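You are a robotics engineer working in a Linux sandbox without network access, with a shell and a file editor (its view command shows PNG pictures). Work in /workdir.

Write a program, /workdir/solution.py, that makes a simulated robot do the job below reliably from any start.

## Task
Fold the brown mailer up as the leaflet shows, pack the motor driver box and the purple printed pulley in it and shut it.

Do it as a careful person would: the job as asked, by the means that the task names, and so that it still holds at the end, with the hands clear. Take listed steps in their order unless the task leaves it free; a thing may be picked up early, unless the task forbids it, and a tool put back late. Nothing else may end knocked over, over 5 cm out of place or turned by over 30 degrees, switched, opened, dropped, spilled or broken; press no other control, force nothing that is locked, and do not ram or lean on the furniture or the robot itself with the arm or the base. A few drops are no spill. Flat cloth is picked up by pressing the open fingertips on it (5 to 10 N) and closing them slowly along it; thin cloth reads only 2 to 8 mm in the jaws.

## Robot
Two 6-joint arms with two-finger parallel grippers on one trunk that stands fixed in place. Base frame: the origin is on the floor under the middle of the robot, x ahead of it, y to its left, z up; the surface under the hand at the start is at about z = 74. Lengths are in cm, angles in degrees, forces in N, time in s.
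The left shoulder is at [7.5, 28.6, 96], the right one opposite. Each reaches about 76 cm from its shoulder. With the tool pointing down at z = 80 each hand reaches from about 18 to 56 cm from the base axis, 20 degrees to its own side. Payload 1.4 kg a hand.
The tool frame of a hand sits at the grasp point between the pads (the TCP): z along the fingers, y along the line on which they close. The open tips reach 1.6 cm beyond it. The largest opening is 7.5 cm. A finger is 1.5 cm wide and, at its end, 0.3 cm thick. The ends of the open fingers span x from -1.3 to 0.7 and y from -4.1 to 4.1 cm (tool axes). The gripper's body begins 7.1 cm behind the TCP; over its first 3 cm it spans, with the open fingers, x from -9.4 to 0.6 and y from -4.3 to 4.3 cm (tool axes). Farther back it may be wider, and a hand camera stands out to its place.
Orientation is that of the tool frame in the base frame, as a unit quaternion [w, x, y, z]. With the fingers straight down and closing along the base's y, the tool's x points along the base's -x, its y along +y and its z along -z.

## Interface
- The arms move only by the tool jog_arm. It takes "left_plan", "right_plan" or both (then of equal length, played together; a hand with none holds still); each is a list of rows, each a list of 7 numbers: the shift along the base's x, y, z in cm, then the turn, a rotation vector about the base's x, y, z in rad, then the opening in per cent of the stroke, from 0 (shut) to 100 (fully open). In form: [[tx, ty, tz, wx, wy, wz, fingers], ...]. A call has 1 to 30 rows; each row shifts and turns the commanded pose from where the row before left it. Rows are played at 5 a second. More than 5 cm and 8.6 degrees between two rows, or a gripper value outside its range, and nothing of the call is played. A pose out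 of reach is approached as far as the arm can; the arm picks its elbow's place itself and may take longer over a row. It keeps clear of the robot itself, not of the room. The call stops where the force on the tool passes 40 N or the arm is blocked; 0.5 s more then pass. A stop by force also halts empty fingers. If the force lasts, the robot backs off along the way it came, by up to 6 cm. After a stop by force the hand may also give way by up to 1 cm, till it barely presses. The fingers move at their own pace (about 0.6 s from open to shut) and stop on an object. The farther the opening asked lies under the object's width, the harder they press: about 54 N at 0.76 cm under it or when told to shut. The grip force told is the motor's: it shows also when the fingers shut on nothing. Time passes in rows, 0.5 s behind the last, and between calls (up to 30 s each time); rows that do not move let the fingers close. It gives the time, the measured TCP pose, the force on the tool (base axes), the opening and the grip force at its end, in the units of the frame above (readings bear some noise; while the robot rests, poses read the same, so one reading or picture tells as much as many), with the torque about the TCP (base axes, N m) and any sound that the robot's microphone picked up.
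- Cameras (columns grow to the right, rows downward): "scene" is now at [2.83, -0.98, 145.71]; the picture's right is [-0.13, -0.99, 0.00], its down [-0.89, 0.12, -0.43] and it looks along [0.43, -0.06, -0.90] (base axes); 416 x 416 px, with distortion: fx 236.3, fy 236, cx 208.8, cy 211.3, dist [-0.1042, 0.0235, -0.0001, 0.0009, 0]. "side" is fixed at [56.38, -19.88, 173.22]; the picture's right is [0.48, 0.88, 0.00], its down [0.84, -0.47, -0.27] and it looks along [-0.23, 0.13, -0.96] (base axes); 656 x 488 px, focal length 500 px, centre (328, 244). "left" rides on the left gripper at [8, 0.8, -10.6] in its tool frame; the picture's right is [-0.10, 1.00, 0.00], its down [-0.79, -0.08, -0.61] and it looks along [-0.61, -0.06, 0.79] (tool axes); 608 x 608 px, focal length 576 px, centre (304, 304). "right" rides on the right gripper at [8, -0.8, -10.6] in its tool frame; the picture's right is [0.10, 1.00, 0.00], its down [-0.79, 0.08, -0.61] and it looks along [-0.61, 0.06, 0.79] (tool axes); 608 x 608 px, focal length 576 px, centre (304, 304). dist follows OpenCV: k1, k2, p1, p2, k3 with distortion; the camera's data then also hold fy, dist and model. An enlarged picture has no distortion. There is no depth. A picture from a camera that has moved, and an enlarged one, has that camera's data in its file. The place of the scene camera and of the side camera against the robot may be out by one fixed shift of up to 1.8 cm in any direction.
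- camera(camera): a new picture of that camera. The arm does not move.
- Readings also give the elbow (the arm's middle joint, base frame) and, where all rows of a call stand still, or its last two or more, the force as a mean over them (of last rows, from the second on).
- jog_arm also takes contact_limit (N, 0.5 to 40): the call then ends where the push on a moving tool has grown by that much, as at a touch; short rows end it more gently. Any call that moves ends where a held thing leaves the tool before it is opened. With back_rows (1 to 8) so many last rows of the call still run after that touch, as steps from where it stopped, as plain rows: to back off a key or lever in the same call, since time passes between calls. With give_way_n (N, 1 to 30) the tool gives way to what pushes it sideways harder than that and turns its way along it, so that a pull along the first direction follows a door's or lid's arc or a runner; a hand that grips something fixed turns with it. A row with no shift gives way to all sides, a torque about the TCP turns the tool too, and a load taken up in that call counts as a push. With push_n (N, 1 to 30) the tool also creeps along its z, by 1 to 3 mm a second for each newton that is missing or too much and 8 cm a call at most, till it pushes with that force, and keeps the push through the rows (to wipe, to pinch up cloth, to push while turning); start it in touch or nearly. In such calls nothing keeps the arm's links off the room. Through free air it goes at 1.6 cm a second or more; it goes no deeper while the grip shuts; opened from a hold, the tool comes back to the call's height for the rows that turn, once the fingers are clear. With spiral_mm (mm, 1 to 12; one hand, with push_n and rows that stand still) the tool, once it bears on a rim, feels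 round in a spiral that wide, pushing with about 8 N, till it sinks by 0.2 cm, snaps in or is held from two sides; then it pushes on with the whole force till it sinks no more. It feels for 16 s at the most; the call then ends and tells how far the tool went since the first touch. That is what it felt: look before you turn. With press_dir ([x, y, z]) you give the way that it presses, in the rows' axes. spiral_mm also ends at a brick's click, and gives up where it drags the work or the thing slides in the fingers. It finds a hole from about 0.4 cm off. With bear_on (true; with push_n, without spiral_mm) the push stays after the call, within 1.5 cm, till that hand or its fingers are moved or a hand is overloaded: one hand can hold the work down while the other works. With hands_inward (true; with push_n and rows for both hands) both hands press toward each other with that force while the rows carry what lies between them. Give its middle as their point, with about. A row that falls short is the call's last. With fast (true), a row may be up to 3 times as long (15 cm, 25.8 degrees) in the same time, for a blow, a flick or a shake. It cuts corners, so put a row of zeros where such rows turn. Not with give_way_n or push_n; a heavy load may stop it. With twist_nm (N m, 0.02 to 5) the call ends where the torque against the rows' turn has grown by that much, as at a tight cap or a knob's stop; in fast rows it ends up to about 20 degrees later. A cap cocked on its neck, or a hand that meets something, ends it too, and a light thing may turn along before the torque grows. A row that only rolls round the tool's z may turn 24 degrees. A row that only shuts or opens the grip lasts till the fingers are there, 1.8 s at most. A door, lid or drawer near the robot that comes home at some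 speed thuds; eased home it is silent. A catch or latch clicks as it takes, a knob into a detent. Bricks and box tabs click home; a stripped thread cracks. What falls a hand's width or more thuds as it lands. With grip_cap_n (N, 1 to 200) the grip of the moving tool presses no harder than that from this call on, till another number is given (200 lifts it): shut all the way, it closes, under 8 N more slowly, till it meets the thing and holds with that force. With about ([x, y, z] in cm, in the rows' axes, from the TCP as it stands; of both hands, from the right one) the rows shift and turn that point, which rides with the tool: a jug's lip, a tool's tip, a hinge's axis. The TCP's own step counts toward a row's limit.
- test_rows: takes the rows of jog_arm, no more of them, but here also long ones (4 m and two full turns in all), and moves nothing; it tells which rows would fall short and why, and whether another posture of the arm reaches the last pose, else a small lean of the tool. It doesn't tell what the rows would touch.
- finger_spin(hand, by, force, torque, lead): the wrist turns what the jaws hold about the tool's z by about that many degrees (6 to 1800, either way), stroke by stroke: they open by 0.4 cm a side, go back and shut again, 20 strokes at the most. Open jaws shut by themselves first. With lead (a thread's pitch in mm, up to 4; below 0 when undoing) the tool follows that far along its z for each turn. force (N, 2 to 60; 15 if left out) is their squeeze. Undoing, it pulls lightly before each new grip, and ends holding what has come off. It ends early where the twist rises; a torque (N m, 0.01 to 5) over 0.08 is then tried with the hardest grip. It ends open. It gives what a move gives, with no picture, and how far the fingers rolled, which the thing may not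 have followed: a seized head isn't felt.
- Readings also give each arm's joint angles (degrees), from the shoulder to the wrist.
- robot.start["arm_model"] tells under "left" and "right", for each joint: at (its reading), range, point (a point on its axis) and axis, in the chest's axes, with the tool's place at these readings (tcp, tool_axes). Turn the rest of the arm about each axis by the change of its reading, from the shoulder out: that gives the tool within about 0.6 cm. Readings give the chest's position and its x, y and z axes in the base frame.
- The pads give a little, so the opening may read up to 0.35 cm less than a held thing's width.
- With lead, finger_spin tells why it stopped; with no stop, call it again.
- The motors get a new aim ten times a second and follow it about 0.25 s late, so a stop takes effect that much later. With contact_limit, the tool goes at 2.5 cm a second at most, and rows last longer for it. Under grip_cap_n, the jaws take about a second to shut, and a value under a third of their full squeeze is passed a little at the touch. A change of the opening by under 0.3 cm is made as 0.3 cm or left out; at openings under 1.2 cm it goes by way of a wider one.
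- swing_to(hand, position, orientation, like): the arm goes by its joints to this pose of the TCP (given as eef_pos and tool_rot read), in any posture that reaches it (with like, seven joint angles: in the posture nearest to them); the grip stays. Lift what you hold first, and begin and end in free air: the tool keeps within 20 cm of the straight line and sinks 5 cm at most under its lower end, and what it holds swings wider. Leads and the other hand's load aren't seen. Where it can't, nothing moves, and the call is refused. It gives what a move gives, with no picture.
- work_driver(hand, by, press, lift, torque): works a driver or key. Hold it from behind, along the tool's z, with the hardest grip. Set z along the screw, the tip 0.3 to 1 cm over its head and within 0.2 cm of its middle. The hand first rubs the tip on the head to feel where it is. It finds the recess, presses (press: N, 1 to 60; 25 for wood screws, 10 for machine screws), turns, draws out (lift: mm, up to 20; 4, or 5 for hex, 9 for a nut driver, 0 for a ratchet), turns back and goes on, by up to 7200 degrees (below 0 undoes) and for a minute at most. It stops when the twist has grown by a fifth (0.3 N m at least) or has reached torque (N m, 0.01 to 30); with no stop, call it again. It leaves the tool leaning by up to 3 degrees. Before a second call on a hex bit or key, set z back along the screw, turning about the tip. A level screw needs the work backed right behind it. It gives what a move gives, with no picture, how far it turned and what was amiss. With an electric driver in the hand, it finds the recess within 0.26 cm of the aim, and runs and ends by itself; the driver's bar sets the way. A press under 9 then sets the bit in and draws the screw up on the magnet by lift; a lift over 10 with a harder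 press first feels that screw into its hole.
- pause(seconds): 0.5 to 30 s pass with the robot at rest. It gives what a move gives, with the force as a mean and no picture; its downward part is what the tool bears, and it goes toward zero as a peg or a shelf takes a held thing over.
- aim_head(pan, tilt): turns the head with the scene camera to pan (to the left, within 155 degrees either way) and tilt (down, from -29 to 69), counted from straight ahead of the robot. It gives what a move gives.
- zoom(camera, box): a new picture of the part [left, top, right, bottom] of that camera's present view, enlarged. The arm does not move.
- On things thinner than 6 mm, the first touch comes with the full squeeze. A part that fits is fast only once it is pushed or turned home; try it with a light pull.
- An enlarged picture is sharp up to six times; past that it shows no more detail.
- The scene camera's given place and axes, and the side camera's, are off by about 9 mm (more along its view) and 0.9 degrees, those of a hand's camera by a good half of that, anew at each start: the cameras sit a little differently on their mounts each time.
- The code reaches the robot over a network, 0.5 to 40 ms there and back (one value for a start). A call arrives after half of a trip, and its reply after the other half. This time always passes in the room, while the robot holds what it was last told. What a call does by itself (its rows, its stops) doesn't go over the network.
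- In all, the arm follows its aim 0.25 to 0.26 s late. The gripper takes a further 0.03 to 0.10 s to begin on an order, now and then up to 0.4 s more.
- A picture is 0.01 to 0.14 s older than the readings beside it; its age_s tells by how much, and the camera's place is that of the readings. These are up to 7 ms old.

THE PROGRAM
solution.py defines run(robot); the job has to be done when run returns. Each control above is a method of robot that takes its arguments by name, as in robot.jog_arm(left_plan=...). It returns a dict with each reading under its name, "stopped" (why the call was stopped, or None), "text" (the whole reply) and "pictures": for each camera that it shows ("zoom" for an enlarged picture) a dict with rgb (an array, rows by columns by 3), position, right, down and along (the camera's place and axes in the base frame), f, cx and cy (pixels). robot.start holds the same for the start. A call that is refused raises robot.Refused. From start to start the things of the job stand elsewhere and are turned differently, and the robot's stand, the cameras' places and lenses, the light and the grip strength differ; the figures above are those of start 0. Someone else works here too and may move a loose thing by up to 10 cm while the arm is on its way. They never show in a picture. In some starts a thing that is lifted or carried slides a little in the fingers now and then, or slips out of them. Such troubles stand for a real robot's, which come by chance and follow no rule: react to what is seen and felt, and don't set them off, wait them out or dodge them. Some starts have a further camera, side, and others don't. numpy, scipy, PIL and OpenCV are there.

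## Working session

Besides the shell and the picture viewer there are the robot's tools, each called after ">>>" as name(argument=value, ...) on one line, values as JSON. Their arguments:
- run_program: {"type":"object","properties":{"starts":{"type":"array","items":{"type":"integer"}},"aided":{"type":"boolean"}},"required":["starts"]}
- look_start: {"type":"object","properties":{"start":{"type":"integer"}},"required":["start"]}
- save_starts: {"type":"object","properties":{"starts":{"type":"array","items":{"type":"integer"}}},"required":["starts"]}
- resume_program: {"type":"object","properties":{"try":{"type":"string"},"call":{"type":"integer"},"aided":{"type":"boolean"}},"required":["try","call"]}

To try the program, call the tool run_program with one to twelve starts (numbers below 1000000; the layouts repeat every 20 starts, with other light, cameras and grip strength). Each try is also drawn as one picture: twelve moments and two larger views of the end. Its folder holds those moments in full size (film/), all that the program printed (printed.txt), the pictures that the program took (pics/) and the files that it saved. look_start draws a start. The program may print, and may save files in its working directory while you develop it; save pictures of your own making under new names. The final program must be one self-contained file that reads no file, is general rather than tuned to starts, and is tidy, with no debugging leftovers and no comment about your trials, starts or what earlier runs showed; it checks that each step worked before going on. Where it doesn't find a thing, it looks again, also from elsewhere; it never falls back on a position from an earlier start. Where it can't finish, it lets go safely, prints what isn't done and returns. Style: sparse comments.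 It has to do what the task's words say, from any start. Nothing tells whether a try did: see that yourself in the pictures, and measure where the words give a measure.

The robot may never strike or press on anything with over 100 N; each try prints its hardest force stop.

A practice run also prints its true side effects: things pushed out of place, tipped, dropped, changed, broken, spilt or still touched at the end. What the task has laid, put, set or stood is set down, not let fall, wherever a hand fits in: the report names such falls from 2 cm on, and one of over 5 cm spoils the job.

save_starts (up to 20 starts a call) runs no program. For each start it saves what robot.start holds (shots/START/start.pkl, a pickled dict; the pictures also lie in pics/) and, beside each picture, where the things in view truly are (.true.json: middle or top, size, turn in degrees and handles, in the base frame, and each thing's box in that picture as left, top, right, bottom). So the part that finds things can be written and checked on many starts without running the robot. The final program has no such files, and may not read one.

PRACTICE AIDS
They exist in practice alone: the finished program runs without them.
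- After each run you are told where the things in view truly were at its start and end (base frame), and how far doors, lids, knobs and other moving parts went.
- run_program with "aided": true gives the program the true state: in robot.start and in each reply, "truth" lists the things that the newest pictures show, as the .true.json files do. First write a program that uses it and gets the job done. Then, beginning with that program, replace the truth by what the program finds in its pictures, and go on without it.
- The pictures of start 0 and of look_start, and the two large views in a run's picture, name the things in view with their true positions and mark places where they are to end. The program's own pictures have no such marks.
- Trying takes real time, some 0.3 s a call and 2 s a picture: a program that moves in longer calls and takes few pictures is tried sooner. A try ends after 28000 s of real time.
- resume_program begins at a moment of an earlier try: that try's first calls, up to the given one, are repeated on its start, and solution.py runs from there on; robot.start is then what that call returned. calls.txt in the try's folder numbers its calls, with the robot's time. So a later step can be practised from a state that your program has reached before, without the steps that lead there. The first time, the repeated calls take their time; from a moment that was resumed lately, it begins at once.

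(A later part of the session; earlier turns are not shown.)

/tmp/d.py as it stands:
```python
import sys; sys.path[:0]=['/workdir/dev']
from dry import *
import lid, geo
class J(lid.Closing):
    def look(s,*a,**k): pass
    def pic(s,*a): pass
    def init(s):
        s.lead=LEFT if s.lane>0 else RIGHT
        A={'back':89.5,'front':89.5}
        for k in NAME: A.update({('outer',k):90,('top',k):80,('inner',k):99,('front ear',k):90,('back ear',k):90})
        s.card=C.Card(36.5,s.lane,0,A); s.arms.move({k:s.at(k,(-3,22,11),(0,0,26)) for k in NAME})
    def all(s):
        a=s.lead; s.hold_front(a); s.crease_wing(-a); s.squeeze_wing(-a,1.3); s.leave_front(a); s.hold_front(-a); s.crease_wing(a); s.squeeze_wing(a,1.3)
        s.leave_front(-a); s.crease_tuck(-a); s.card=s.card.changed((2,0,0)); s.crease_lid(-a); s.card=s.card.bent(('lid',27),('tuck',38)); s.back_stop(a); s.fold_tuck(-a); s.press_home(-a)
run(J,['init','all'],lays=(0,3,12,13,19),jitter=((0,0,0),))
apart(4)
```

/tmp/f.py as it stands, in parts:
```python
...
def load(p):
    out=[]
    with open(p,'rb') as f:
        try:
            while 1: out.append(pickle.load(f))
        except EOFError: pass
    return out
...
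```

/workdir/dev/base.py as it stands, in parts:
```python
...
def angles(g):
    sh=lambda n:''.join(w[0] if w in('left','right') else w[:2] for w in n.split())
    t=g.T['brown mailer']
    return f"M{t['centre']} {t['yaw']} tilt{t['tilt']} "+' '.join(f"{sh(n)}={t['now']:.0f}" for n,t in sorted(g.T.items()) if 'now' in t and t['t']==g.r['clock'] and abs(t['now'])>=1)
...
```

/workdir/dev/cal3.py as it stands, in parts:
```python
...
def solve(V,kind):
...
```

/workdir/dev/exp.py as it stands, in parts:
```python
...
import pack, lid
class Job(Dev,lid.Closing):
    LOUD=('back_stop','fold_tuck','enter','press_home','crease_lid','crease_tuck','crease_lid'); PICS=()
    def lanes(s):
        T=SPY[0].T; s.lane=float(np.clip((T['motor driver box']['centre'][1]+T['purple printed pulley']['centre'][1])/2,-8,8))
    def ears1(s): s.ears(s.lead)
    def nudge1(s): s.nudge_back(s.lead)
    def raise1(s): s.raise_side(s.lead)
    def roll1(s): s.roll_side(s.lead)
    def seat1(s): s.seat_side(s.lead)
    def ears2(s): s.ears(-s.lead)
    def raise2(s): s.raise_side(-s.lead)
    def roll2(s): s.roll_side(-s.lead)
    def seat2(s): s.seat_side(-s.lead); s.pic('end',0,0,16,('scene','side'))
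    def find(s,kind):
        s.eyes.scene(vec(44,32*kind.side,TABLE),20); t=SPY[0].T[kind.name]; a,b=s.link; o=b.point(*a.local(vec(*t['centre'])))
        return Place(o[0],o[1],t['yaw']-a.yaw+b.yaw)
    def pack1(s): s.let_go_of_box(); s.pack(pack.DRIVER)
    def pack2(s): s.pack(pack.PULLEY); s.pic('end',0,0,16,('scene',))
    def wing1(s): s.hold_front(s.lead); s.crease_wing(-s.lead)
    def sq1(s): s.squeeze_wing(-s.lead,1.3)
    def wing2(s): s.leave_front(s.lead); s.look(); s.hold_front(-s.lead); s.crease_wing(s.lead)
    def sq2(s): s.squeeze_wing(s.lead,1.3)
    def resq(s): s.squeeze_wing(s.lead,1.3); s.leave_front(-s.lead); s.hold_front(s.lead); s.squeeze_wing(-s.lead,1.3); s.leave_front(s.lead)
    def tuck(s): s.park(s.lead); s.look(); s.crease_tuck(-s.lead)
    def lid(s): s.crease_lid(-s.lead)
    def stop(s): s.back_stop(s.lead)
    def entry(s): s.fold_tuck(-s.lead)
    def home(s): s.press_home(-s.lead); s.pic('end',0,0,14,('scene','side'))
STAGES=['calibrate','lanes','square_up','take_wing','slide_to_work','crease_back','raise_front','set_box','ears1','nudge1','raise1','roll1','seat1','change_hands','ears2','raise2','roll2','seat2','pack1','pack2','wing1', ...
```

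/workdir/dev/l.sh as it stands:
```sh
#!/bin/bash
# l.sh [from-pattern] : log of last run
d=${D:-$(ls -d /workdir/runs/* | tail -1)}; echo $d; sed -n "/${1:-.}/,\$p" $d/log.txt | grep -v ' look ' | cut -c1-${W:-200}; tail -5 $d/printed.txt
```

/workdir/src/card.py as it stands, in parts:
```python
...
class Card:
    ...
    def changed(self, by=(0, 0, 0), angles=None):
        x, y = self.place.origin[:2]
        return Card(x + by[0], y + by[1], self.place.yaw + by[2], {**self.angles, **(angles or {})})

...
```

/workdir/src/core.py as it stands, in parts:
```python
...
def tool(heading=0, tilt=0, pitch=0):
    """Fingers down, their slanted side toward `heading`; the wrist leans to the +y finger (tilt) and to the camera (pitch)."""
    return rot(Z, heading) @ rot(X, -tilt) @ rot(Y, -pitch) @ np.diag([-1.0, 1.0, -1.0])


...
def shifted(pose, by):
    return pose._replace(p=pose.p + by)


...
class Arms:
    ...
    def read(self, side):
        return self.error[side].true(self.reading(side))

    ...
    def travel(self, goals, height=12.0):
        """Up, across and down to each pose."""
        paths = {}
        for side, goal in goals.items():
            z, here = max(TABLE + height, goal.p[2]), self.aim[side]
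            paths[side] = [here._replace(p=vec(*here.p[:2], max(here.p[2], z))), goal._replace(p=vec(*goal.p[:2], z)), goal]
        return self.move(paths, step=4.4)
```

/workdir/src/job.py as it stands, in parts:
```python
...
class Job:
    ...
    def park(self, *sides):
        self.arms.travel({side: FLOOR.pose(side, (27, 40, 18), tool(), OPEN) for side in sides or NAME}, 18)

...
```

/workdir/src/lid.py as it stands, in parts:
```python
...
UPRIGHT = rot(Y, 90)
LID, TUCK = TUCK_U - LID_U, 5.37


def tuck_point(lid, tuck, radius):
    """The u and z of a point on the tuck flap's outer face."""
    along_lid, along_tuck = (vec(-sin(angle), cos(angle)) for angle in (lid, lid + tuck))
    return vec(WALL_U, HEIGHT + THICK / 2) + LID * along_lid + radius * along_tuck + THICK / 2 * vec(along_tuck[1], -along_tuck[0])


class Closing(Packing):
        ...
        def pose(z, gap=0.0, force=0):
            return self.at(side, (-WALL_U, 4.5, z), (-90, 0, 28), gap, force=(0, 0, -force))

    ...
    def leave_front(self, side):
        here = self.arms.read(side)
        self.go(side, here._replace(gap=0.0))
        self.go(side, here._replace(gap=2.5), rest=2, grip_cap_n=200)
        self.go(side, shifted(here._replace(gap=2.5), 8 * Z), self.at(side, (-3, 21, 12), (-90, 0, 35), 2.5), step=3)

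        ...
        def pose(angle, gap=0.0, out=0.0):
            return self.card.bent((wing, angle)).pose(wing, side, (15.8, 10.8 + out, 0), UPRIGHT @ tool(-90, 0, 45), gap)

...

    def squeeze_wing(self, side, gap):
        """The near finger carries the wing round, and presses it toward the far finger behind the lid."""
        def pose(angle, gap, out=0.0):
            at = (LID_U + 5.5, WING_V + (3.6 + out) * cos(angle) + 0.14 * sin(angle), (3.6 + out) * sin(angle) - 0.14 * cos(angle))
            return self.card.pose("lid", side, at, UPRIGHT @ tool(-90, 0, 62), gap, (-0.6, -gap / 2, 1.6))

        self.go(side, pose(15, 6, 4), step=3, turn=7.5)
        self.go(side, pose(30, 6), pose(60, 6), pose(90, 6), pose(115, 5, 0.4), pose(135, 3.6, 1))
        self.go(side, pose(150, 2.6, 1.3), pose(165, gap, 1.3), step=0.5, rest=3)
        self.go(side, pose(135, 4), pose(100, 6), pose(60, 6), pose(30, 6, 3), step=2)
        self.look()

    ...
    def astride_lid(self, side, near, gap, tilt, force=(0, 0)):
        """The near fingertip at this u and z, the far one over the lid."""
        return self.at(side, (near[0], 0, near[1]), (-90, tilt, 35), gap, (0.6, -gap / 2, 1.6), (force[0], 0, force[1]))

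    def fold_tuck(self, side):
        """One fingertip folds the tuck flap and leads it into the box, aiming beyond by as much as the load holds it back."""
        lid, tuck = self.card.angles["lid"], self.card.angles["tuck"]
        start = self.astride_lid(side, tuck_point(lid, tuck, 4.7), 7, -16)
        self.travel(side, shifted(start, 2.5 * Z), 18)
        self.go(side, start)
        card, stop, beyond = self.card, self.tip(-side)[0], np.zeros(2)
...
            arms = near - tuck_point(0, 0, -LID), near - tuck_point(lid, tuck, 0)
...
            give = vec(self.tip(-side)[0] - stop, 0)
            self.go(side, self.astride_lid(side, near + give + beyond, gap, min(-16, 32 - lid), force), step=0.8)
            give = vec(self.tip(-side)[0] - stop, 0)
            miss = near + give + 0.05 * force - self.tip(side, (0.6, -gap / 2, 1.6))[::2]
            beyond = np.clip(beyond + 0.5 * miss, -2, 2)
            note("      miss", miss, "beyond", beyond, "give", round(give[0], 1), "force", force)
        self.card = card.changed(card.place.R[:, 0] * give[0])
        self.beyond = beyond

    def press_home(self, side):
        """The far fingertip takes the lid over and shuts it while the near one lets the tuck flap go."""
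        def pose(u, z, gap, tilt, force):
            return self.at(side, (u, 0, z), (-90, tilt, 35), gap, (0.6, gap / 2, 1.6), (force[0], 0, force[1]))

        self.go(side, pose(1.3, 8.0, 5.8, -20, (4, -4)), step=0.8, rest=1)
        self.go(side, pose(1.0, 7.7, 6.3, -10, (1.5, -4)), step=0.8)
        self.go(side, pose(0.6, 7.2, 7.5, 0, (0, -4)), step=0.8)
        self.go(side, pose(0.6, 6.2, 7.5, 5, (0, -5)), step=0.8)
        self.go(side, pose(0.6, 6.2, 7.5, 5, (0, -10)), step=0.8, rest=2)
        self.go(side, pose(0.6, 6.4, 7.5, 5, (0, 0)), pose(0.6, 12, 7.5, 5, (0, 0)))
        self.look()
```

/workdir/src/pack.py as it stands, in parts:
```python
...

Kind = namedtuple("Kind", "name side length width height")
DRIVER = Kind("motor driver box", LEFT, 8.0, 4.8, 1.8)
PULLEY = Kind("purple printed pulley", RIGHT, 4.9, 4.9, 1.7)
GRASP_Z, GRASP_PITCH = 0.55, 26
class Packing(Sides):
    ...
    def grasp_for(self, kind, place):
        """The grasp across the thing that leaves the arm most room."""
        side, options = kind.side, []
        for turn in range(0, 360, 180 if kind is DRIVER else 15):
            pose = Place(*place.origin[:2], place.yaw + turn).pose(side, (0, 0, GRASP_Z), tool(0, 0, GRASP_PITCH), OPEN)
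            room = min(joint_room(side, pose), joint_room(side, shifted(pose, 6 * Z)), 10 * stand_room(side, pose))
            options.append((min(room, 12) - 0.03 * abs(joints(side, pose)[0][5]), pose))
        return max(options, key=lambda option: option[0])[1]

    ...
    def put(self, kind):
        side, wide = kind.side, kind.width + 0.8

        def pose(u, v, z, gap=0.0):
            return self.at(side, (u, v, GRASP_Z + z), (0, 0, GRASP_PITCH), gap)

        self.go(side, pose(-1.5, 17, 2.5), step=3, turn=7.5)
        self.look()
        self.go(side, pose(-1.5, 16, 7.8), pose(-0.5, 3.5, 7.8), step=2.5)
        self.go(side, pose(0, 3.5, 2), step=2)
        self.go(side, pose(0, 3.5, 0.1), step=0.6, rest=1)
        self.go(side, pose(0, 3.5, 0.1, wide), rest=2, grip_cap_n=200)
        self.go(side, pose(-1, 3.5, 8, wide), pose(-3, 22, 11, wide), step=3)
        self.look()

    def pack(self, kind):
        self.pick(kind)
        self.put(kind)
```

>>> resume_program(try="runs/069_start10", call=379, aided=true)

```text
start 10: the program ran to its end; ended at 552 s after 17 calls; force stops 0; side effects: post box lid is still touched; post box flap is still touched; picture: runs/072_start10/film.png
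truly, at the start (base frame, cm): brown mailer middle [23.6, -8.5, 74.1], turned -93.0 degrees; motor driver box middle [36.0, 23.1, 74.9], turned -75.0 degrees; brown mailer inside top [24.0, -8.5, 74.3], turned -93.0 degrees; purple printed pulley middle [39.0, -37.5, 74.8], turned -175.0 degrees; brown mailer left outer wall middle [24.1, 3.8, 74.1], turned to -0.0 degrees (shut 90.0, open 0.0); brown mailer left wall top middle [24.3, 7.1, 74.1], turned to 0.0 degrees (shut 90.0, open 0.0); brown mailer left back ear middle [32.3, 2.5, 74.1], turned to 0.0 degrees (shut 90.0, open 0.0); brown mailer right back ear middle [31.3, -20.2, 74.1], turned to 0.0 degrees (shut 90.0, open 0.0); brown mailer left inner wall middle [24.4, 10.3, 74.1], turned to 0.0 degrees (shut 90.0, open 0.0); brown mailer right lid wing middle [39.7, -19.6, 74.1], turned to 0.0 degrees (shut 90.0, open 0.0); brown mailer right inner wall middle [22.7, -27.2, 74.1], turned to 0.0 degrees (shut 90.0, open 0.0); brown mailer right wall top middle [22.9, -24.0, 74.1], turned to 0.0 degrees (shut 90.0, open 0.0); brown mailer left front ear middle [15.9, 3.3, 74.1], turned to -0.0 degrees (shut 90.0, open 0.0); brown mailer right outer wall middle [23.0, -20.7, 74.1], turned to -0.0 degrees (shut 90.0, open 0.0); brown mailer left lid wing middle [40.6, 1.1, 74.1], turned to 0.0 degrees (shut 90.0, open 0.0); brown mailer back wall middle [31.9, -8.8, 74.1], turned to -0.0 degrees (shut 90.0, open 0.0)
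truly, at the end (base frame, cm): brown mailer middle [39.7, -7.7, 74.2], turned -90.0 degrees; motor driver box middle [38.5, -4.0, 75.2], turned 1.0 degrees; brown mailer inside top [40.1, -7.7, 74.3], turned -90.0 degrees; purple printed pulley middle [38.8, -11.5, 75.2], turned -166.0 degrees; brown mailer tuck flap middle [37.5, -7.7, 85.8], turned to 119.8 degrees (shut 90.0, open 0.0); brown mailer lid middle [41.7, -7.7, 84.2], turned to 37.1 degrees (shut 90.0, open 0.0); brown mailer back wall middle [45.0, -7.7, 77.1], turned to 91.3 degrees (shut 90.0, open 0.0); brown mailer left lid wing middle [40.0, 0.4, 82.9], turned to 91.1 degrees (shut 90.0, open 0.0); brown mailer front wall middle [34.3, -7.7, 77.1], turned to 89.7 degrees (shut 90.0, open 0.0); brown mailer right lid wing middle [40.0, -15.9, 82.9], turned to 90.1 degrees (shut 90.0, open 0.0); brown mailer left wall top middle [39.7, 1.3, 80.1], turned to 80.0 degrees (shut 90.0, open 0.0); brown mailer right wall top middle [39.7, -16.7, 80.1], turned to 80.3 degrees (shut 90.0, open 0.0); brown mailer left inner wall middle [39.7, 0.9, 77.3], turned to 99.2 degrees (shut 90.0, open 0.0); brown mailer left outer wall middle [39.7, 1.6, 77.1], turned to 89.6 degrees (shut 90.0, open 0.0); brown mailer right inner wall middle [39.7, -16.4, 77.3], turned to 98.9 degrees (shut 90.0, open 0.0); mailer leaflet middle [65.1, -9.4, 87.3], turned -86.0 degrees
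truly, parts that move: brown mailer left outer wall turns from 90 (shut) to 0 (open) degrees: -0 at the start, -0 to 89.6 on the way, 89.6 at the end; brown mailer left wall top turns from 90 (shut) to 0 (open) degrees: 0 at the start, 0 to 80 on the way, 80 at the end; brown mailer left back ear turns from 90 (shut) to 0 (open) degrees: 0 at the start, 0 to 0 on the way, 0 at the end; brown mailer right back ear turns from 90 (shut) to 0 (open) degrees: 0 at the start, 0 to 0 on the way, 0 at the end; brown mailer left inner wall turns from 90 (shut) to 0 (open) degrees: 0 at the start, 0 to 99.2 on the way, 99.2 at the end; brown mailer right lid wing turns from 90 (shut) to 0 (open) degrees: 0 at the start, 0 to 90.2 on the way, 90.1 at the end; brown mailer right inner wall turns from 90 (shut) to 0 (open) degrees: 0 at the start, 0 to 98.9 on the way, 98.9 at the end; brown mailer right wall top turns from 90 (shut) to 0 (open) degrees: 0 at the start, 0 to 80.3 on the way, 80.3 at the end
```

```bash
cd /workdir && W=190 dev/l.sh 385
```

```text
/workdir/runs/072_start10
385 fold_t109: M40.5,-7.9,-1 tuck=63 r3.7,0.2 | l -5.0,0.4,13.1 e-0.1,-0.7,1.5 r-2,-0,-1 F-0,1,5 w7.0 f-/tuck*@0
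      miss [-0.28 -0.4 ] beyond [-0.45 -0.37] give -0.0 force [ 2.86 -3.2 ]
386 fold_t109: M40.7,-7.9,-1 lid=44 tuck=67 r3.7,0.2 | l -5.5,0.4,11.9 e-0.6,-0.8,1.4 r-2,0,-2 F-2,-1,3 w7.0 f-/tuck*@0
      miss [ 0.3  -0.23] beyond [-0.3  -0.48] give 0.2 force [ 3.3  -3.17]
387 fold_t109: M41.0,-8.0,-1 lid=50 tuck=69 r3.7,0.2 | l -6.0,0.5,10.6 e-1.5,-0.8,0.8 r-1,2,-2 F-4,1,3 w7.1 f-/tuck*@0
      miss [1.02 0.28] beyond [ 0.21 -0.35] give 0.4 force [ 3.49 -3.11]
388 fold_t109: M41.3,-7.9,-1 tuck=84 r3.8,0.2 | l -5.4,0.4,9.7 e-1.8,-0.7,0.3 r-1,3,-2 F-5,1,3 w6.5 f-/tuck*@0
      miss [0.9  0.56] beyond [ 0.66 -0.07] give 0.7 force [ 3.54 -3.03]
389 fold_t109: M41.4,-7.9,-1 tuck=100 r3.8,0.1 | l -4.5,0.5,9.5 e-1.9,-0.7,0.5 r-1,3,-2 F-1,-0,4 w5.6 f-/tuck*@0
      miss [0.26 0.06] beyond [ 0.79 -0.03] give 0.8 force [ 3.69 -2.94]
390 fold_t109: lid=48 tuck=113 r3.9,0.1 | l -3.7,0.4,9.2 e-1.6,-0.7,0.7 r-1,3,-2 F-5,4,4 w4.9 f-/tuck*@0
      miss [-0.3  -0.26] beyond [ 0.64 -0.16] give 0.8 force [ 3.68 -2.73]
391 fold_t109: M41.5,-7.8,-2 tuck=121 r5.0,-0.1 | l -3.6,0.3,7.9 e-1.2,-0.6,0.0 r-1,3,-2 F-0,-3,0 w4.9 f+/lid*@0 f-/tuck*@-0
      miss [-0.5   0.36] beyond [0.39 0.02] give 0.9 force [ 3.68 -2.44]
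392 fold_t109: tuck=125 r5.4,-0.2 | l -3.4,0.3,7.6 e-0.8,-0.6,0.1 r-1,2,-1 F2,-4,0 w4.9 f+/lid*@0 f-/tuck*@0
      miss [-0.82 -0.06] beyond [-0.02 -0.01] give 0.9 force [ 3.86 -2.2 ]
393 fold_t109: M41.2,-7.8,-1 lid=32 r6.8,1.3 | l -1.8,0.1,7.9 e0.5,-0.7,0.9 r-1,-2,-0 F-1,2,2 w4.6 f+/lid*@2 f+/tuck*@5 f-/tuck0.3@1
      miss [-2.23 -0.97] beyond [-1.14 -0.5 ] give 0.6 force [ 4.01 -1.93]
394 fold_t109: M40.5,-7.7,0 tuck=120 r6.8,2.1 | l -1.7,-0.1,7.7 e1.4,-0.7,1.6 r-2,-3,0 F3,-1,0 w4.7 f+/lid*@2 f+/tuck*@4 f-/tuck0.3@2
      miss [-2.   -1.21] beyond [-2.  -1.1] give 0.4 force [ 3.87 -1.71]
395 fold_t109: M39.7,-7.7,0 lid=37 r6.8,1.9 | l -2.0,-0.1,7.2 e1.5,-0.7,2.1 r-2,-5,0 F2,-1,2 w4.7 f+/lid*@2 f+/tuck*@4 f-/tuck0.3@2
      miss [-1.07 -1.19] beyond [-2.   -1.69] give 0.3 force [ 3.93 -1.5 ]
396 =entry: M39.7,-7.7,0 back=91 front=90 Lbe=90? Lfe=90? Linner=99 Lwing=91 Louter=90 Ltop=80 lid=37 Rbe=90? Rfe=90? Rinner=99 Rwing=90 Router=90? Rtop=80 tuck=120 
CK entry call 396 clock 552 real 38
```

```bash
cd /workdir
python3 - <<'E'
s=open('src/lid.py').read()
a=s.index("        for lid, tuck, moment, gap in ((26, 40, 3, 7)"); b=s.index("            give = vec(self.tip(-side)[0] - stop, 0)")
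s=s[:a]+'''        for lid, tuck, moment, gap in ((26, 40, 3, 7), (33, 50, 7, 7), (37, 60, 12, 7), (40, 70, 17, 7), (43, 80, 19, 7), (45, 90, 20, 6.5),
                                       (46, 99, 20, 5.6), (47, 106, 20, 4.7), (49, 110, 18, 4.1), (53, 112, 17, 4.1), (57, 112, 16, 4.1),
                                       (60, 112, 16, 4.1), (63, 112, 16, 4.1), (66, 112, 16, 4.1)):
            near = tuck_point(lid, tuck, 4.3 if tuck < 60 else 3.8)
            arms = near - tuck_point(0, 0, -LID), near - tuck_point(lid, tuck, 0)
            force = np.linalg.solve([(-z, u) for u, z in arms], (min(18, 3 * moment), moment * 0.88))
'''+s[b:]
open('src/lid.py','w').write(s)
E
python3 /tmp/d.py | tail -1
```

```text
apart {'crease_wing39<all13': 3.3, 'fold_tuck100<all14': 2.8, 'fold_tuck109<all14': 1.6, 'press_home122<all14': 2.3, 'press_home123<all14': 2.8, 'press_home124<all14': 1.7, 'press_home125<all14': 0.8, 'press_home126<all14': 1.5, 'press_home127<all14': 1.6}
```

>>> resume_program(try="runs/069_start10", call=379, aided=true)

```text
start 10: the program ran to its end; ended at 551 s after 17 calls; force stops 0; side effects: post box back is still touched; post box lid is still touched; post box flap is still touched; picture: runs/073_start10/film.png
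truly, at the start (base frame, cm): brown mailer middle [23.6, -8.5, 74.1], turned -93.0 degrees; motor driver box middle [36.0, 23.1, 74.9], turned -75.0 degrees; brown mailer inside top [24.0, -8.5, 74.3], turned -93.0 degrees; purple printed pulley middle [39.0, -37.5, 74.8], turned -175.0 degrees; brown mailer left outer wall middle [24.1, 3.8, 74.1], turned to -0.0 degrees (shut 90.0, open 0.0); brown mailer left wall top middle [24.3, 7.1, 74.1], turned to 0.0 degrees (shut 90.0, open 0.0); brown mailer left back ear middle [32.3, 2.5, 74.1], turned to 0.0 degrees (shut 90.0, open 0.0); brown mailer right back ear middle [31.3, -20.2, 74.1], turned to 0.0 degrees (shut 90.0, open 0.0); brown mailer left inner wall middle [24.4, 10.3, 74.1], turned to 0.0 degrees (shut 90.0, open 0.0); brown mailer right lid wing middle [39.7, -19.6, 74.1], turned to 0.0 degrees (shut 90.0, open 0.0); brown mailer right inner wall middle [22.7, -27.2, 74.1], turned to 0.0 degrees (shut 90.0, open 0.0); brown mailer right wall top middle [22.9, -24.0, 74.1], turned to 0.0 degrees (shut 90.0, open 0.0); brown mailer left front ear middle [15.9, 3.3, 74.1], turned to -0.0 degrees (shut 90.0, open 0.0); brown mailer right outer wall middle [23.0, -20.7, 74.1], turned to -0.0 degrees (shut 90.0, open 0.0); brown mailer left lid wing middle [40.6, 1.1, 74.1], turned to 0.0 degrees (shut 90.0, open 0.0); brown mailer back wall middle [31.9, -8.8, 74.1], turned to -0.0 degrees (shut 90.0, open 0.0)
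truly, at the end (base frame, cm): brown mailer middle [41.1, -7.9, 74.1], turned -91.0 degrees; motor driver box middle [40.0, -4.1, 75.2], turned -1.0 degrees; brown mailer inside top [41.5, -8.0, 74.3], turned -91.0 degrees; purple printed pulley middle [40.1, -11.5, 75.1], turned -168.0 degrees; brown mailer tuck flap middle [37.2, -7.9, 82.4], turned to 119.4 degrees (shut 90.0, open 0.0); brown mailer back wall middle [46.4, -8.0, 77.1], turned to 91.3 degrees (shut 90.0, open 0.0); brown mailer lid middle [41.8, -8.0, 82.5], turned to 60.3 degrees (shut 90.0, open 0.0); brown mailer front wall middle [35.7, -7.9, 77.1], turned to 89.7 degrees (shut 90.0, open 0.0); brown mailer left lid wing middle [40.8, 0.2, 80.7], turned to 91.1 degrees (shut 90.0, open 0.0); brown mailer left wall top middle [41.2, 1.1, 80.1], turned to 80.0 degrees (shut 90.0, open 0.0); brown mailer right lid wing middle [40.6, -16.1, 80.7], turned to 90.2 degrees (shut 90.0, open 0.0); brown mailer left inner wall middle [41.2, 0.7, 77.3], turned to 99.2 degrees (shut 90.0, open 0.0); brown mailer right wall top middle [41.0, -17.0, 80.1], turned to 80.3 degrees (shut 90.0, open 0.0); brown mailer right inner wall middle [41.0, -16.6, 77.3], turned to 98.9 degrees (shut 90.0, open 0.0); brown mailer left outer wall middle [41.2, 1.4, 77.1], turned to 89.6 degrees (shut 90.0, open 0.0); mailer leaflet middle [65.1, -9.4, 87.3], turned -86.0 degrees
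truly, parts that move: brown mailer left outer wall turns from 90 (shut) to 0 (open) degrees: -0 at the start, -0 to 89.6 on the way, 89.6 at the end; brown mailer left wall top turns from 90 (shut) to 0 (open) degrees: 0 at the start, 0 to 80 on the way, 80 at the end; brown mailer left back ear turns from 90 (shut) to 0 (open) degrees: 0 at the start, 0 to 0 on the way, 0 at the end; brown mailer right back ear turns from 90 (shut) to 0 (open) degrees: 0 at the start, 0 to 0 on the way, 0 at the end; brown mailer left inner wall turns from 90 (shut) to 0 (open) degrees: 0 at the start, 0 to 99.2 on the way, 99.2 at the end; brown mailer right lid wing turns from 90 (shut) to 0 (open) degrees: 0 at the start, 0 to 90.2 on the way, 90.2 at the end; brown mailer right inner wall turns from 90 (shut) to 0 (open) degrees: 0 at the start, 0 to 98.9 on the way, 98.9 at the end; brown mailer right wall top turns from 90 (shut) to 0 (open) degrees: 0 at the start, 0 to 80.3 on the way, 80.3 at the end
```

```bash
cd /workdir && W=190 dev/l.sh 385
```

```text
/workdir/runs/073_start10
385 fold_t109: M40.5,-7.9,-1 lid=37 tuck=68 r3.9,0.2 | l -4.9,0.4,12.9 e-0.3,-0.7,1.6 r-2,-0,-1 F-1,-1,5 w7.1 f-/tuck*@0
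      miss [-0.   -0.25] beyond [-0.06 -0.38] give 0.0 force [ 2.43 -3.3 ]
386 fold_t109: M40.8,-8.0,-1 lid=42 tuck=73 r4.0,0.2 | l -5.4,0.4,11.7 e-0.8,-0.9,1.5 r-2,1,-2 F-3,-1,3 w7.1 f-/tuck*@0
      miss [ 0.37 -0.18] beyond [ 0.13 -0.47] give 0.3 force [ 2.97 -3.32]
387 fold_t109: M41.0,-8.0,-1 lid=44 tuck=86 r4.1,0.1 | l -5.1,0.4,10.6 e-1.2,-0.9,1.2 r-2,1,-2 F-3,0,4 w6.5 f-/tuck*@0
      miss [0.32 0.08] beyond [ 0.29 -0.43] give 0.4 force [ 3.28 -3.27]
388 fold_t109: tuck=99 r4.2,0.2 | l -4.6,0.4,9.8 e-1.3,-0.9,0.8 r-1,2,-2 F-5,1,3 w5.6 f-/tuck*@0
      miss [0.13 0.33] beyond [ 0.35 -0.26] give 0.4 force [ 3.38 -3.25]
389 fold_t109: M41.1,-7.9,-1 tuck=106 r4.2,0.1 | l -4.1,0.3,9.7 e-1.2,-0.9,1.0 r-1,2,-2 F-2,0,3 w4.7 f+/lid*@0 f-/tuck*@0
      miss [-0.04 -0.07] beyond [ 0.33 -0.3 ] give 0.5 force [ 3.53 -3.26]
390 fold_t109: tuck=115 r4.1,-0.0 | l -3.6,0.3,9.4 e-0.8,-0.8,1.1 r-2,1,-2 F-2,0,4 w4.1 f+/lid*@0 f-/tuck*@0
      miss [-0.42 -0.17] beyond [ 0.12 -0.38] give 0.5 force [ 3.29 -3.05]
391 fold_t109: lid=50 tuck=120 r4.2,-0.1 | l -3.6,0.3,8.5 e-0.5,-0.8,0.9 r-2,1,-1 F-2,1,4 w4.1 f+/lid*@0 f-/tuck*@-0
      miss [-0.47  0.02] beyond [-0.11 -0.37] give 0.5 force [ 3.33 -2.79]
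392 fold_t109: lid=54 r4.1,-0.2 | l -3.9,0.3,7.8 e-0.4,-0.8,0.7 r-2,1,-1 F-1,-1,2 w4.1 f+/lid*@0 f-/tuck0.0@0
      miss [-0.38  0.08] beyond [-0.3  -0.33] give 0.5 force [ 3.29 -2.51]
393 fold_t109: lid=58 r4.1,-0.2 | l -4.0,0.3,7.3 e-0.2,-0.7,0.6 r-1,0,-1 F-3,3,3 w4.1 f+/lid*@0 f-/tuck0.1@0
      miss [-0.35  0.05] beyond [-0.48 -0.31] give 0.5 force [ 3.41 -2.34]
394 fold_t109: lid=60 r4.0,-0.3 | l -4.1,0.3,7.0 e-0.2,-0.7,0.6 r-1,0,-1 F1,-3,2 w4.1 f+/lid*@0 f-/tuck0.1@0
      miss [-0.32 -0.13] beyond [-0.64 -0.37] give 0.5 force [ 3.53 -2.16]
395 fold_t109: r4.2,-0.3 | l -4.1,0.3,6.8 e-0.1,-0.7,0.9 r-1,-0,-1 F-1,0,4 w4.1 f+/lid*@0 f-/tuck0.1@0
      miss [-0.29 -0.44] beyond [-0.78 -0.59] give 0.5 force [ 3.64 -1.97]
396 =entry: M41.1,-7.9,-1 back=91 front=90 Lbe=90? Lfe=90? Linner=99 Lwing=91 Louter=90 Ltop=80 lid=60 Rbe=90? Rfe=90? Rinner=99 Rwing=90 Router=90? Rtop=80 tuck=119 
CK entry call 396 clock 551 real 29
```

```bash
cd /workdir && python3 - <<'E'
s=open('src/lid.py').read()
a=s.index("        self.go(side, pose(1.3, 8.0, 5.8, -20")
s=s[:a]+'''        self.go(side, pose(-0.6, 8.5, 4.1, -33, (2, -5)), step=0.8, rest=1)
        self.go(side, pose(-0.6, 8.3, 4.1, -33, (1.5, -7)), step=0.8, rest=1)
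        self.go(side, pose(-0.6, 8.3, 5.3, -18, (0, -6)), step=0.8)
        self.go(side, pose(-0.6, 7.6, 7, -5, (-0.5, -5)), step=0.8)
        self.go(side, pose(-0.8, 6.2, 7, -5, (0, -5)), step=0.8)
        self.go(side, pose(-0.8, 6.2, 7, -5, (0, -10)), step=0.8, rest=2)
        self.go(side, pose(-0.8, 6.4, 7, -5, (0, 0)), pose(-0.8, 12, 7, -5, (0, 0)))
        self.look()
'''
open('src/lid.py','w').write(s)
s=open('dev/exp.py').read()
s=s.replace("'stop','entry']","'stop','entry','home']")
open('dev/exp.py','w').write(s)
E
python3 /tmp/d.py | tail -1
```

```text
apart {'crease_wing39<all13': 3.3, 'fold_tuck100<all14': 2.8, 'fold_tuck109<all14': 1.6}
```

>>> resume_program(try="runs/073_start10", call=396, aided=true)

```text
start 10: the program ran to its end; ended at 562 s after 11 calls; force stops 0; side effects: post box back is still touched; picture: runs/074_start10/film.png
truly, at the start (base frame, cm): brown mailer middle [23.6, -8.5, 74.1], turned -93.0 degrees; motor driver box middle [36.0, 23.1, 74.9], turned -75.0 degrees; brown mailer inside top [24.0, -8.5, 74.3], turned -93.0 degrees; purple printed pulley middle [39.0, -37.5, 74.8], turned -175.0 degrees; brown mailer left outer wall middle [24.1, 3.8, 74.1], turned to -0.0 degrees (shut 90.0, open 0.0); brown mailer left wall top middle [24.3, 7.1, 74.1], turned to 0.0 degrees (shut 90.0, open 0.0); brown mailer left back ear middle [32.3, 2.5, 74.1], turned to 0.0 degrees (shut 90.0, open 0.0); brown mailer right back ear middle [31.3, -20.2, 74.1], turned to 0.0 degrees (shut 90.0, open 0.0); brown mailer left inner wall middle [24.4, 10.3, 74.1], turned to 0.0 degrees (shut 90.0, open 0.0); brown mailer right lid wing middle [39.7, -19.6, 74.1], turned to 0.0 degrees (shut 90.0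, open 0.0); brown mailer right inner wall middle [22.7, -27.2, 74.1], turned to 0.0 degrees (shut 90.0, open 0.0); brown mailer right wall top middle [22.9, -24.0, 74.1], turned to 0.0 degrees (shut 90.0, open 0.0); brown mailer left front ear middle [15.9, 3.3, 74.1], turned to -0.0 degrees (shut 90.0, open 0.0); brown mailer right outer wall middle [23.0, -20.7, 74.1], turned to -0.0 degrees (shut 90.0, open 0.0); brown mailer left lid wing middle [40.6, 1.1, 74.1], turned to 0.0 degrees (shut 90.0, open 0.0); brown mailer back wall middle [31.9, -8.8, 74.1], turned to -0.0 degrees (shut 90.0, open 0.0)
truly, at the end (base frame, cm): brown mailer middle [40.9, -7.6, 74.1], turned -91.0 degrees; motor driver box middle [39.8, -3.7, 75.2], turned -1.0 degrees; brown mailer inside top [41.3, -7.6, 74.3], turned -91.0 degrees; purple printed pulley middle [39.9, -11.1, 75.1], turned -168.0 degrees; brown mailer back wall middle [46.3, -7.7, 77.1], turned to 90.6 degrees (shut 90.0, open 0.0); brown mailer lid middle [41.0, -7.6, 80.7], turned to 81.9 degrees (shut 90.0, open 0.0); brown mailer tuck flap middle [35.8, -7.5, 78.8], turned to 96.5 degrees (shut 90.0, open 0.0); brown mailer left back ear middle [44.1, 1.4, 76.9], turned to 89.5 degrees (shut 90.0, open 0.0); brown mailer front wall middle [35.5, -7.5, 77.1], turned to 89.3 degrees (shut 90.0, open 0.0); brown mailer right lid wing middle [40.5, -15.8, 78.6], turned to 90.1 degrees (shut 90.0, open 0.0); brown mailer right inner wall middle [40.7, -16.2, 77.3], turned to 98.9 degrees (shut 90.0, open 0.0); brown mailer left lid wing middle [40.9, 0.6, 78.6], turned to 91.1 degrees (shut 90.0, open 0.0); brown mailer left inner wall middle [41.1, 1.0, 77.3], turned to 99.2 degrees (shut 90.0, open 0.0); brown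 mailer right wall top middle [40.7, -16.6, 80.1], turned to 80.3 degrees (shut 90.0, open 0.0); brown mailer left wall top middle [41.1, 1.4, 80.1], turned to 80.0 degrees (shut 90.0, open 0.0); brown mailer left outer wall middle [41.1, 1.8, 77.1], turned to 89.6 degrees (shut 90.0, open 0.0)
truly, parts that move: brown mailer left outer wall turns from 90 (shut) to 0 (open) degrees: -0 at the start, -0 to 89.6 on the way, 89.6 at the end; brown mailer left wall top turns from 90 (shut) to 0 (open) degrees: 0 at the start, 0 to 80 on the way, 80 at the end; brown mailer left back ear turns from 90 (shut) to 0 (open) degrees: 0 at the start, 0 to 89.5 on the way, 89.5 at the end; brown mailer right back ear turns from 90 (shut) to 0 (open) degrees: 0 at the start, 0 to 0 on the way, 0 at the end; brown mailer left inner wall turns from 90 (shut) to 0 (open) degrees: 0 at the start, 0 to 99.2 on the way, 99.2 at the end; brown mailer right lid wing turns from 90 (shut) to 0 (open) degrees: 0 at the start, 0 to 90.2 on the way, 90.1 at the end; brown mailer right inner wall turns from 90 (shut) to 0 (open) degrees: 0 at the start, 0 to 98.9 on the way, 98.9 at the end; brown mailer right wall top turns from 90 (shut) to 0 (open) degrees: 0 at the start, 0 to 80.3 on the way, 80.3 at the end
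```

```bash
cd /workdir && W=190 dev/l.sh
```

```text
/workdir/runs/074_start10
resumed after entry 396
397 press_122: M41.1,-7.9,-1 back=91 front=90 Lbe=90? Lfe=90? Linner=99 Lwing=91 Louter=90 Ltop=80 lid=68 Rbe=90? Rfe=90? Rinner=99 Rwing=90 Router=90? Rtop=80 tuck=116 | l -3.0,-0.1,7.3 e0.
398 press_123: lid=75 tuck=111 | l -3.4,-0.1,6.6 e0.8,-2.2,2.8 r-5,-4,-2 F-1,-0,5 w4.1 f+/lid*@0 f-/front*@1 f-/tuck0.3@0
399 press_124: M41.0,-7.6,-1 tuck=100 | l -3.7,0.3,6.6 e1.3,-1.0,1.9 r-3,-4,-0 F-2,1,1 w5.3 f+/lid*@0
400 press_125: M40.8,-7.5,-1 lid=81 tuck=98 | l -4.3,0.2,6.6 e1.1,-0.5,1.4 r-2,-3,-1 F3,-2,1 w7.0 f+/lid*@0
401 press_126: M40.9,-7.6,-1 | l -4.2,0.1,6.4 e1.2,-0.7,2.5 r-2,-3,-1 F1,-1,7 w7.0 f+/lid*@0
402 press_127: | l -4.3,0.1,6.2 e2.3,-2.4,4.3 r-6,-6,-1 F-2,1,13 w7.0 f+/lid*@0
403 press_128: | l -4.1,-0.4,11.9 e0.1,0.4,-0.2 r1,-0,-0 F-1,2,-2 w7.0 
407 =home: M40.9,-7.6,-1 back=91 front=89 Lbe=90 Lfe=90? Linner=99 Lwing=91 Louter=90 Ltop=80 lid=82 Rbe=90? Rfe=90? Rinner=99 Rwing=90 Router=90? Rtop=80 tuck=96 
CK home call 407 clock 562 real 21
```

```bash
cd /workdir
D=runs/064_start10 W=200 dev/l.sh | head -40; ls runs/064_start10; python3 - <<'E'
import pickle,glob,os,sys
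sys.path[:0]=['/workdir/src','/workdir/dev']
for f in sorted(glob.glob('/workdir/dev/ck/*.pkl'),key=os.path.getmtime):
    D=pickle.load(open(f,'rb'))
    if D['n']>=249 and 'pack1' in D['done'] and D['done'][-1] in('pack1','pack2','sq2','tuck','stop'):
        T=D['T']; print(D['n'],D['done'][-1],T['brown mailer']['centre'],T['brown mailer']['yaw'],T['motor driver box']['centre'],T['motor driver box']['yaw'],T['purple printed pulley']['centre'])
E
```

```text
runs/064_start10
resumed after seat2 249
260 pick34: M37.0,-6.8,-1 back=89? front=89 Lbe=90 Lfe=90? Linner=99 Louter=90 Ltop=80 Rbe=90? Rfe=90 Rinner=99 Router=90 Rtop=80 | l -9.2,28.0,0.7 e0.2,-0.2,0.2 r0,-1,-1 F1,1,3 w7.5 
262 pick36: | l -9.7,28.2,2.9 e-0.3,0.1,-0.2 r0,0,-0 F-0,-1,-2 w4.7 
263 put48: | l -1.7,17.2,3.1 e-0.2,0.3,0.1 r0,0,-1 F-4,4,-0 w4.7 
265 put50: | l -0.8,3.6,8.4 e-0.3,0.1,0.0 r0,0,-1 F-3,5,-1 w4.7 
266 put51: | l -0.2,3.5,2.8 e-0.2,0.0,0.2 r0,-0,-0 F0,0,2 w4.7 
267 put52: | l -0.2,3.4,0.9 e-0.2,-0.1,0.2 r0,0,-0 F-2,-1,1 w4.7 f+/base0.3@0 f-/base0.3@0
268 put53: | l -0.1,3.4,0.9 e-0.1,-0.1,0.2 r0,-0,-0 F-0,0,0 w5.6 f+/base0.3@0 f-/base0.3@0
269 put54: | l -3.0,22.1,11.6 e-0.0,0.1,0.1 r0,0,-0 F-3,1,-0 w5.6 
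271 =pack1: M37.0,-6.8,-1 back=89? front=89 Lbe=90 Lfe=90? Linner=99 Louter=90 Ltop=80 lid=-2 Rbe=90? Rfe=90 Rinner=99 Router=90 Rtop=80 
CK pack1 call 271 clock 372 real 29
275 pick34: | r 2.5,-30.6,0.6 e-0.0,0.1,0.0 r-0,0,0 F-0,1,1 w7.5 f+/T+0.3 f-/T+0.3
277 pick36: | r 2.2,-30.5,2.7 e-0.3,0.2,-0.4 r0,1,0 F-1,1,-3 w4.9 
278 put48: | r -1.9,-17.1,2.7 e-0.3,-0.1,-0.3 r-0,1,0 F-0,-0,-0 w4.9 
280 put50: | r -0.7,-3.6,8.1 e-0.2,-0.2,-0.3 r0,1,1 F-3,-4,1 w4.9 
281 put51: | r -0.2,-3.4,2.5 e-0.2,0.1,-0.0 r0,1,0 F-0,0,1 w4.9 
282 put52: | r -0.1,-3.4,0.7 e-0.1,0.1,0.1 r0,0,0 F-0,0,1 w4.9 f+/base0.1@-0 f-/base0.2@0
283 put53: | r -0.1,-3.4,0.7 e-0.1,0.1,0.1 r0,0,0 F0,-0,1 w5.7 f+/base0.1@-0 f+/Rinner0.2@6 f-/base0.2@0
284 put54: | r -2.9,-21.8,11.4 e0.1,0.2,-0.1 r-0,0,-0 F1,1,-0 w5.7 
287 =pack2: M37.0,-6.8,-1 back=89? front=89 Lbe=90 Lfe=90? Linner=99 Louter=90 Ltop=80 lid=-2 Rbe=90? Rfe=90 Rinner=99 Router=90 Rtop=80 
CK pack2 call 287 clock 391 real 20
calls.txt
film
film.png
jog.pkl
log.txt
pics
printed.txt
rec.pkl
s
solution.py
v
267 pack1 [36.4, -6.7, 74.1] -90.0 [28.1, 21.5, 74.9] -74.0 [39.0, -37.5, 74.8]
282 pack2 [36.6, -5.3, 74.1] -88.0 [28.1, 21.5, 74.9] -74.0 [39.4, -6.4, 75.1]
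271 pack1 [37.0, -6.8, 74.1] -91.0 [36.7, -3.1, 75.2] -2.0 [39.0, -37.5, 74.8]
287 pack2 [37.0, -6.8, 74.1] -91.0 [36.7, -3.1, 75.2] -2.0 [36.6, -10.1, 75.1]
331 sq2 [38.0, -7.3, 74.2] -91.0 [36.8, -3.4, 75.2] 0.0 [37.6, -10.7, 75.2]
363 tuck [39.8, -7.3, 74.1] -92.0 [38.7, -3.6, 75.2] -2.0 [38.8, -10.8, 75.1]
377 stop [39.9, -7.9, 74.1] -95.0 [38.9, -4.0, 75.2] -5.0 [38.6, -11.3, 75.1]
382 stop [39.6, -7.9, 74.1] -97.0 [38.9, -4.0, 75.2] -7.0 [38.2, -11.3, 75.1]
379 stop [40.4, -7.9, 74.1] -91.0 [39.3, -4.1, 75.2] -2.0 [39.4, -11.4, 75.1]
```

```bash
cd /workdir && python3 - <<'E'
s=open('src/lid.py').read()
a=s.index("    def fold_tuck")
s=s[:a]+'''    def fold_tuck(self, side):
        """One fingertip folds the tuck flap, the other joins it on the lid, and both lead the flap into the box."""
        rest = vec(self.card.angles["lid"], self.card.angles["tuck"])
        start = self.astride_lid(side, tuck_point(*rest, 4.7), 7, -16)
        self.travel(side, shifted(start, 2.5 * Z), 18)
        self.go(side, start)
        stop, beyond = self.tip(-side)[0], np.zeros(2)
        for lid, tuck, gap in TUCK_WAY:
            if tuck < min(rest[1] + 3, 100):
                continue
            lid = max(lid, rest[0] + 5)
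            near = tuck_point(lid, tuck, 4.3 if tuck < 60 else 3.8)
            levers = near - tuck_point(0, 0, -LID), near - tuck_point(lid, tuck, 0)
            moments = 17 * np.clip(((lid, tuck) - rest) / np.maximum(rest, 18), 0, 1)
            force = np.linalg.solve([(-z, u) for u, z in levers], moments)
            aim = near + vec(self.tip(-side)[0] - stop, 0) + beyond
            self.go(side, self.astride_lid(side, aim, gap, min(-16, 32 - lid), force), step=0.8)
            miss = near + vec(self.tip(-side)[0] - stop, 0) + 0.05 * force - self.tip(side, (0.6, -gap / 2, 1.6))[::2]
            beyond = np.clip(beyond + 0.5 * miss, -2, 2)
        self.card = self.card.changed(self.card.place.R[:, 0] * (self.tip(-side)[0] - stop))

    def press_home(self, side):
        """The far fingertip takes the lid over and shuts it while the near one lets the tuck flap go."""
        def pose(u, z, gap, tilt, down, ahead=0.0):
            return self.at(side, (u, 0, z), (-90, tilt, 35), gap, (0.6, gap / 2, 1.6), (ahead, 0, -down))

        self.go(side, pose(-0.6, 8.5, 4.1, -33, 5, 2), pose(-0.6, 8.3, 4.1, -33, 6.5, 1.5), step=0.5, rest=1)
        self.go(side, pose(-0.6, 8.3, 5.3, -18, 6), pose(-0.7, 7.6, 7, -5, 5), step=0.8)
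        self.go(side, pose(-1.2, 6.2, 7, -5, 5), pose(-1.2, 6.2, 7, -5, 9), step=0.8, rest=2)
        self.go(side, pose(-1.2, 6.4, 7, -5, 0), pose(-1.2, 12, 7, -5, 0))
        self.go(side, self.at(side, (-4, 20, 13), (-90, 0, 35), 7), step=4)
        self.look()

    def leave_back(self, side):
        here = self.arms.aim[side]
        away = self.card.place.R @ vec(2, 0, 0)
        self.go(side, shifted(here, away), shifted(here, away + self.card.place.R @ vec(0, 14 * side, 2)), step=3)
'''
s=s.replace('''LID, TUCK = TUCK_U - LID_U, 5.37
''','''LID = TUCK_U - LID_U
TUCK_WAY = [(26, 40, 7), (33, 50, 7), (37, 60, 7), (40, 70, 7), (43, 80, 7), (45, 90, 6.5), (46, 99, 5.6), (47, 106, 4.7),
            (49, 109, 4.2), (53, 110, 4.2), (57, 110, 4.2), (61, 110, 4.2), (65, 110, 4.2)]
''')
s=s.replace("    def squeeze_wing(self, side, gap):","    def squeeze_wing(self, side, gap=1.3):")
open('src/lid.py','w').write(s)
s=open('src/pack.py').read()
s=s.replace('"name side length width height")','"name side length width height ahead")').replace("8.0, 4.8, 1.8)","8.0, 4.8, 1.8, 0.9)").replace("4.9, 4.9, 1.7)","4.9, 4.9, 1.7, 0.0)")
s=s.replace("pose(side, (0, 0, GRASP_Z), tool(0, 0, GRASP_PITCH), OPEN)","pose(side, (-kind.ahead, 0, GRASP_Z), tool(0, 0, GRASP_PITCH), OPEN)")
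s=s.replace("self.go(side, pose(0, 3.5, 2), step=2)","self.go(side, pose(-0.4, 3.5, 2), step=2)").replace("pose(0, 3.5, 0.1), step=0.6","pose(0.1, 3.5, 0.1), step=0.6").replace("pose(0, 3.5, 0.1, wide)","pose(0.1, 3.5, 0.1, wide)").replace("pose(-0.5, 3.5, 7.8)","pose(-0.9, 3.5, 7.8)")
open('src/pack.py','w').write(s)
s=open('dev/exp.py').read()
a=s.index("    def resq(s)"); b=s.index("    def tuck(s)")
s=s[:a]+s[b:]
s=s.replace("def tuck(s): s.park(s.lead)","def tuck(s): s.leave_front(-s.lead); s.park(s.lead)").replace("'sq2','resq',","'sq2',")
s=s.replace("s.press_home(-s.lead); s.pic('end',0,0,14,('scene','side'))","s.press_home(-s.lead); s.leave_back(s.lead); s.park(); s.look()")
s=s.replace("LOUD=('back_stop','fold_tuck','enter','press_home','crease_lid','crease_tuck','crease_lid')","LOUD=Everything()")
s=s.replace("class Job(","class Everything:\n    def __contains__(s,n): return True\nclass Job(")
open('dev/exp.py','w').write(s)
s=open('/tmp/d.py').read().replace("s.press_home(-a)","s.press_home(-a); s.leave_back(a); s.park()")
open('/tmp/d.py','w').write(s)
E
cp /tmp/d.py dev/dry_lid.py; python3 /tmp/d.py; cat > dev/sum.py <<'E'
import sys,glob,re,os
# sum.py NNN [stage,stage] : one block per run of that number
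for d in sorted(glob.glob(f'/workdir/runs/{sys.argv[1]}_*')):
    L=open(d+'/log.txt').read().split('\n'); prev={}; out=[]
    for i,l in enumerate(L):
        m=re.match(r'(\d+) (=\w+|error): (M\S+)(.*)',l)
        if m:
            now=dict(re.findall(r'(\w+)=(-?\d+)',m[4])); ch=[f'{k}{v}' for k,v in now.items() if abs(int(v)-int(prev.get(k,0)))>=3]
            prev.update({k:v for k,v in now.items() if abs(int(v)-int(prev.get(k,0)))>=3})
            t=re.search(r' z\S+ t\S+',m[4])
            out.append(f"{m[2][1:]}@{m[1]}"+(' '+m[3] if m[2] in('=calibrate','=square_up','=slide_to_work','=set_box','=seat2','=stop','=home','error') else '')+(t[0] if t else '')+(' '+' '.join(ch) if ch else ''))
        elif '!!' in l and 'heard' not in l: out.append('!'+l.strip()[3:70])
        elif l.startswith(('core.Failed','Failed')) or 'Error' in l: out.append('FAIL '+l[:110])
    print(os.path.basename(d),'| '.join(out),'\n')
E
```

```text
time 120
squeeze_wing53<all13 joint (4, 0, -1, (-12, 39, 93, 69, 30, -114)) stand 8.5 0
crease_lid77<all14 joint (12, 19, -1, (65, 29, 157, -76, 125, -72)) stand 0.3 0
back_stop88<all14 joint (6, 0, -1, (0, 59, 63, 82, 44, -108)) stand 19.2 0
leave_back133<all14 joint (7, 0, -1, (-1, 61, 63, 81, 44, -109)) stand 25.7 0
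all14<<module>15 joint (-20, 0, -1, (-1, 56, 41, 108, 44, -109)) stand 11.6 0
apart {'crease_wing41<all13': 3.3, 'fold_tuck102<all14': 2.8, 'fold_tuck113<all14': 1.5}
```

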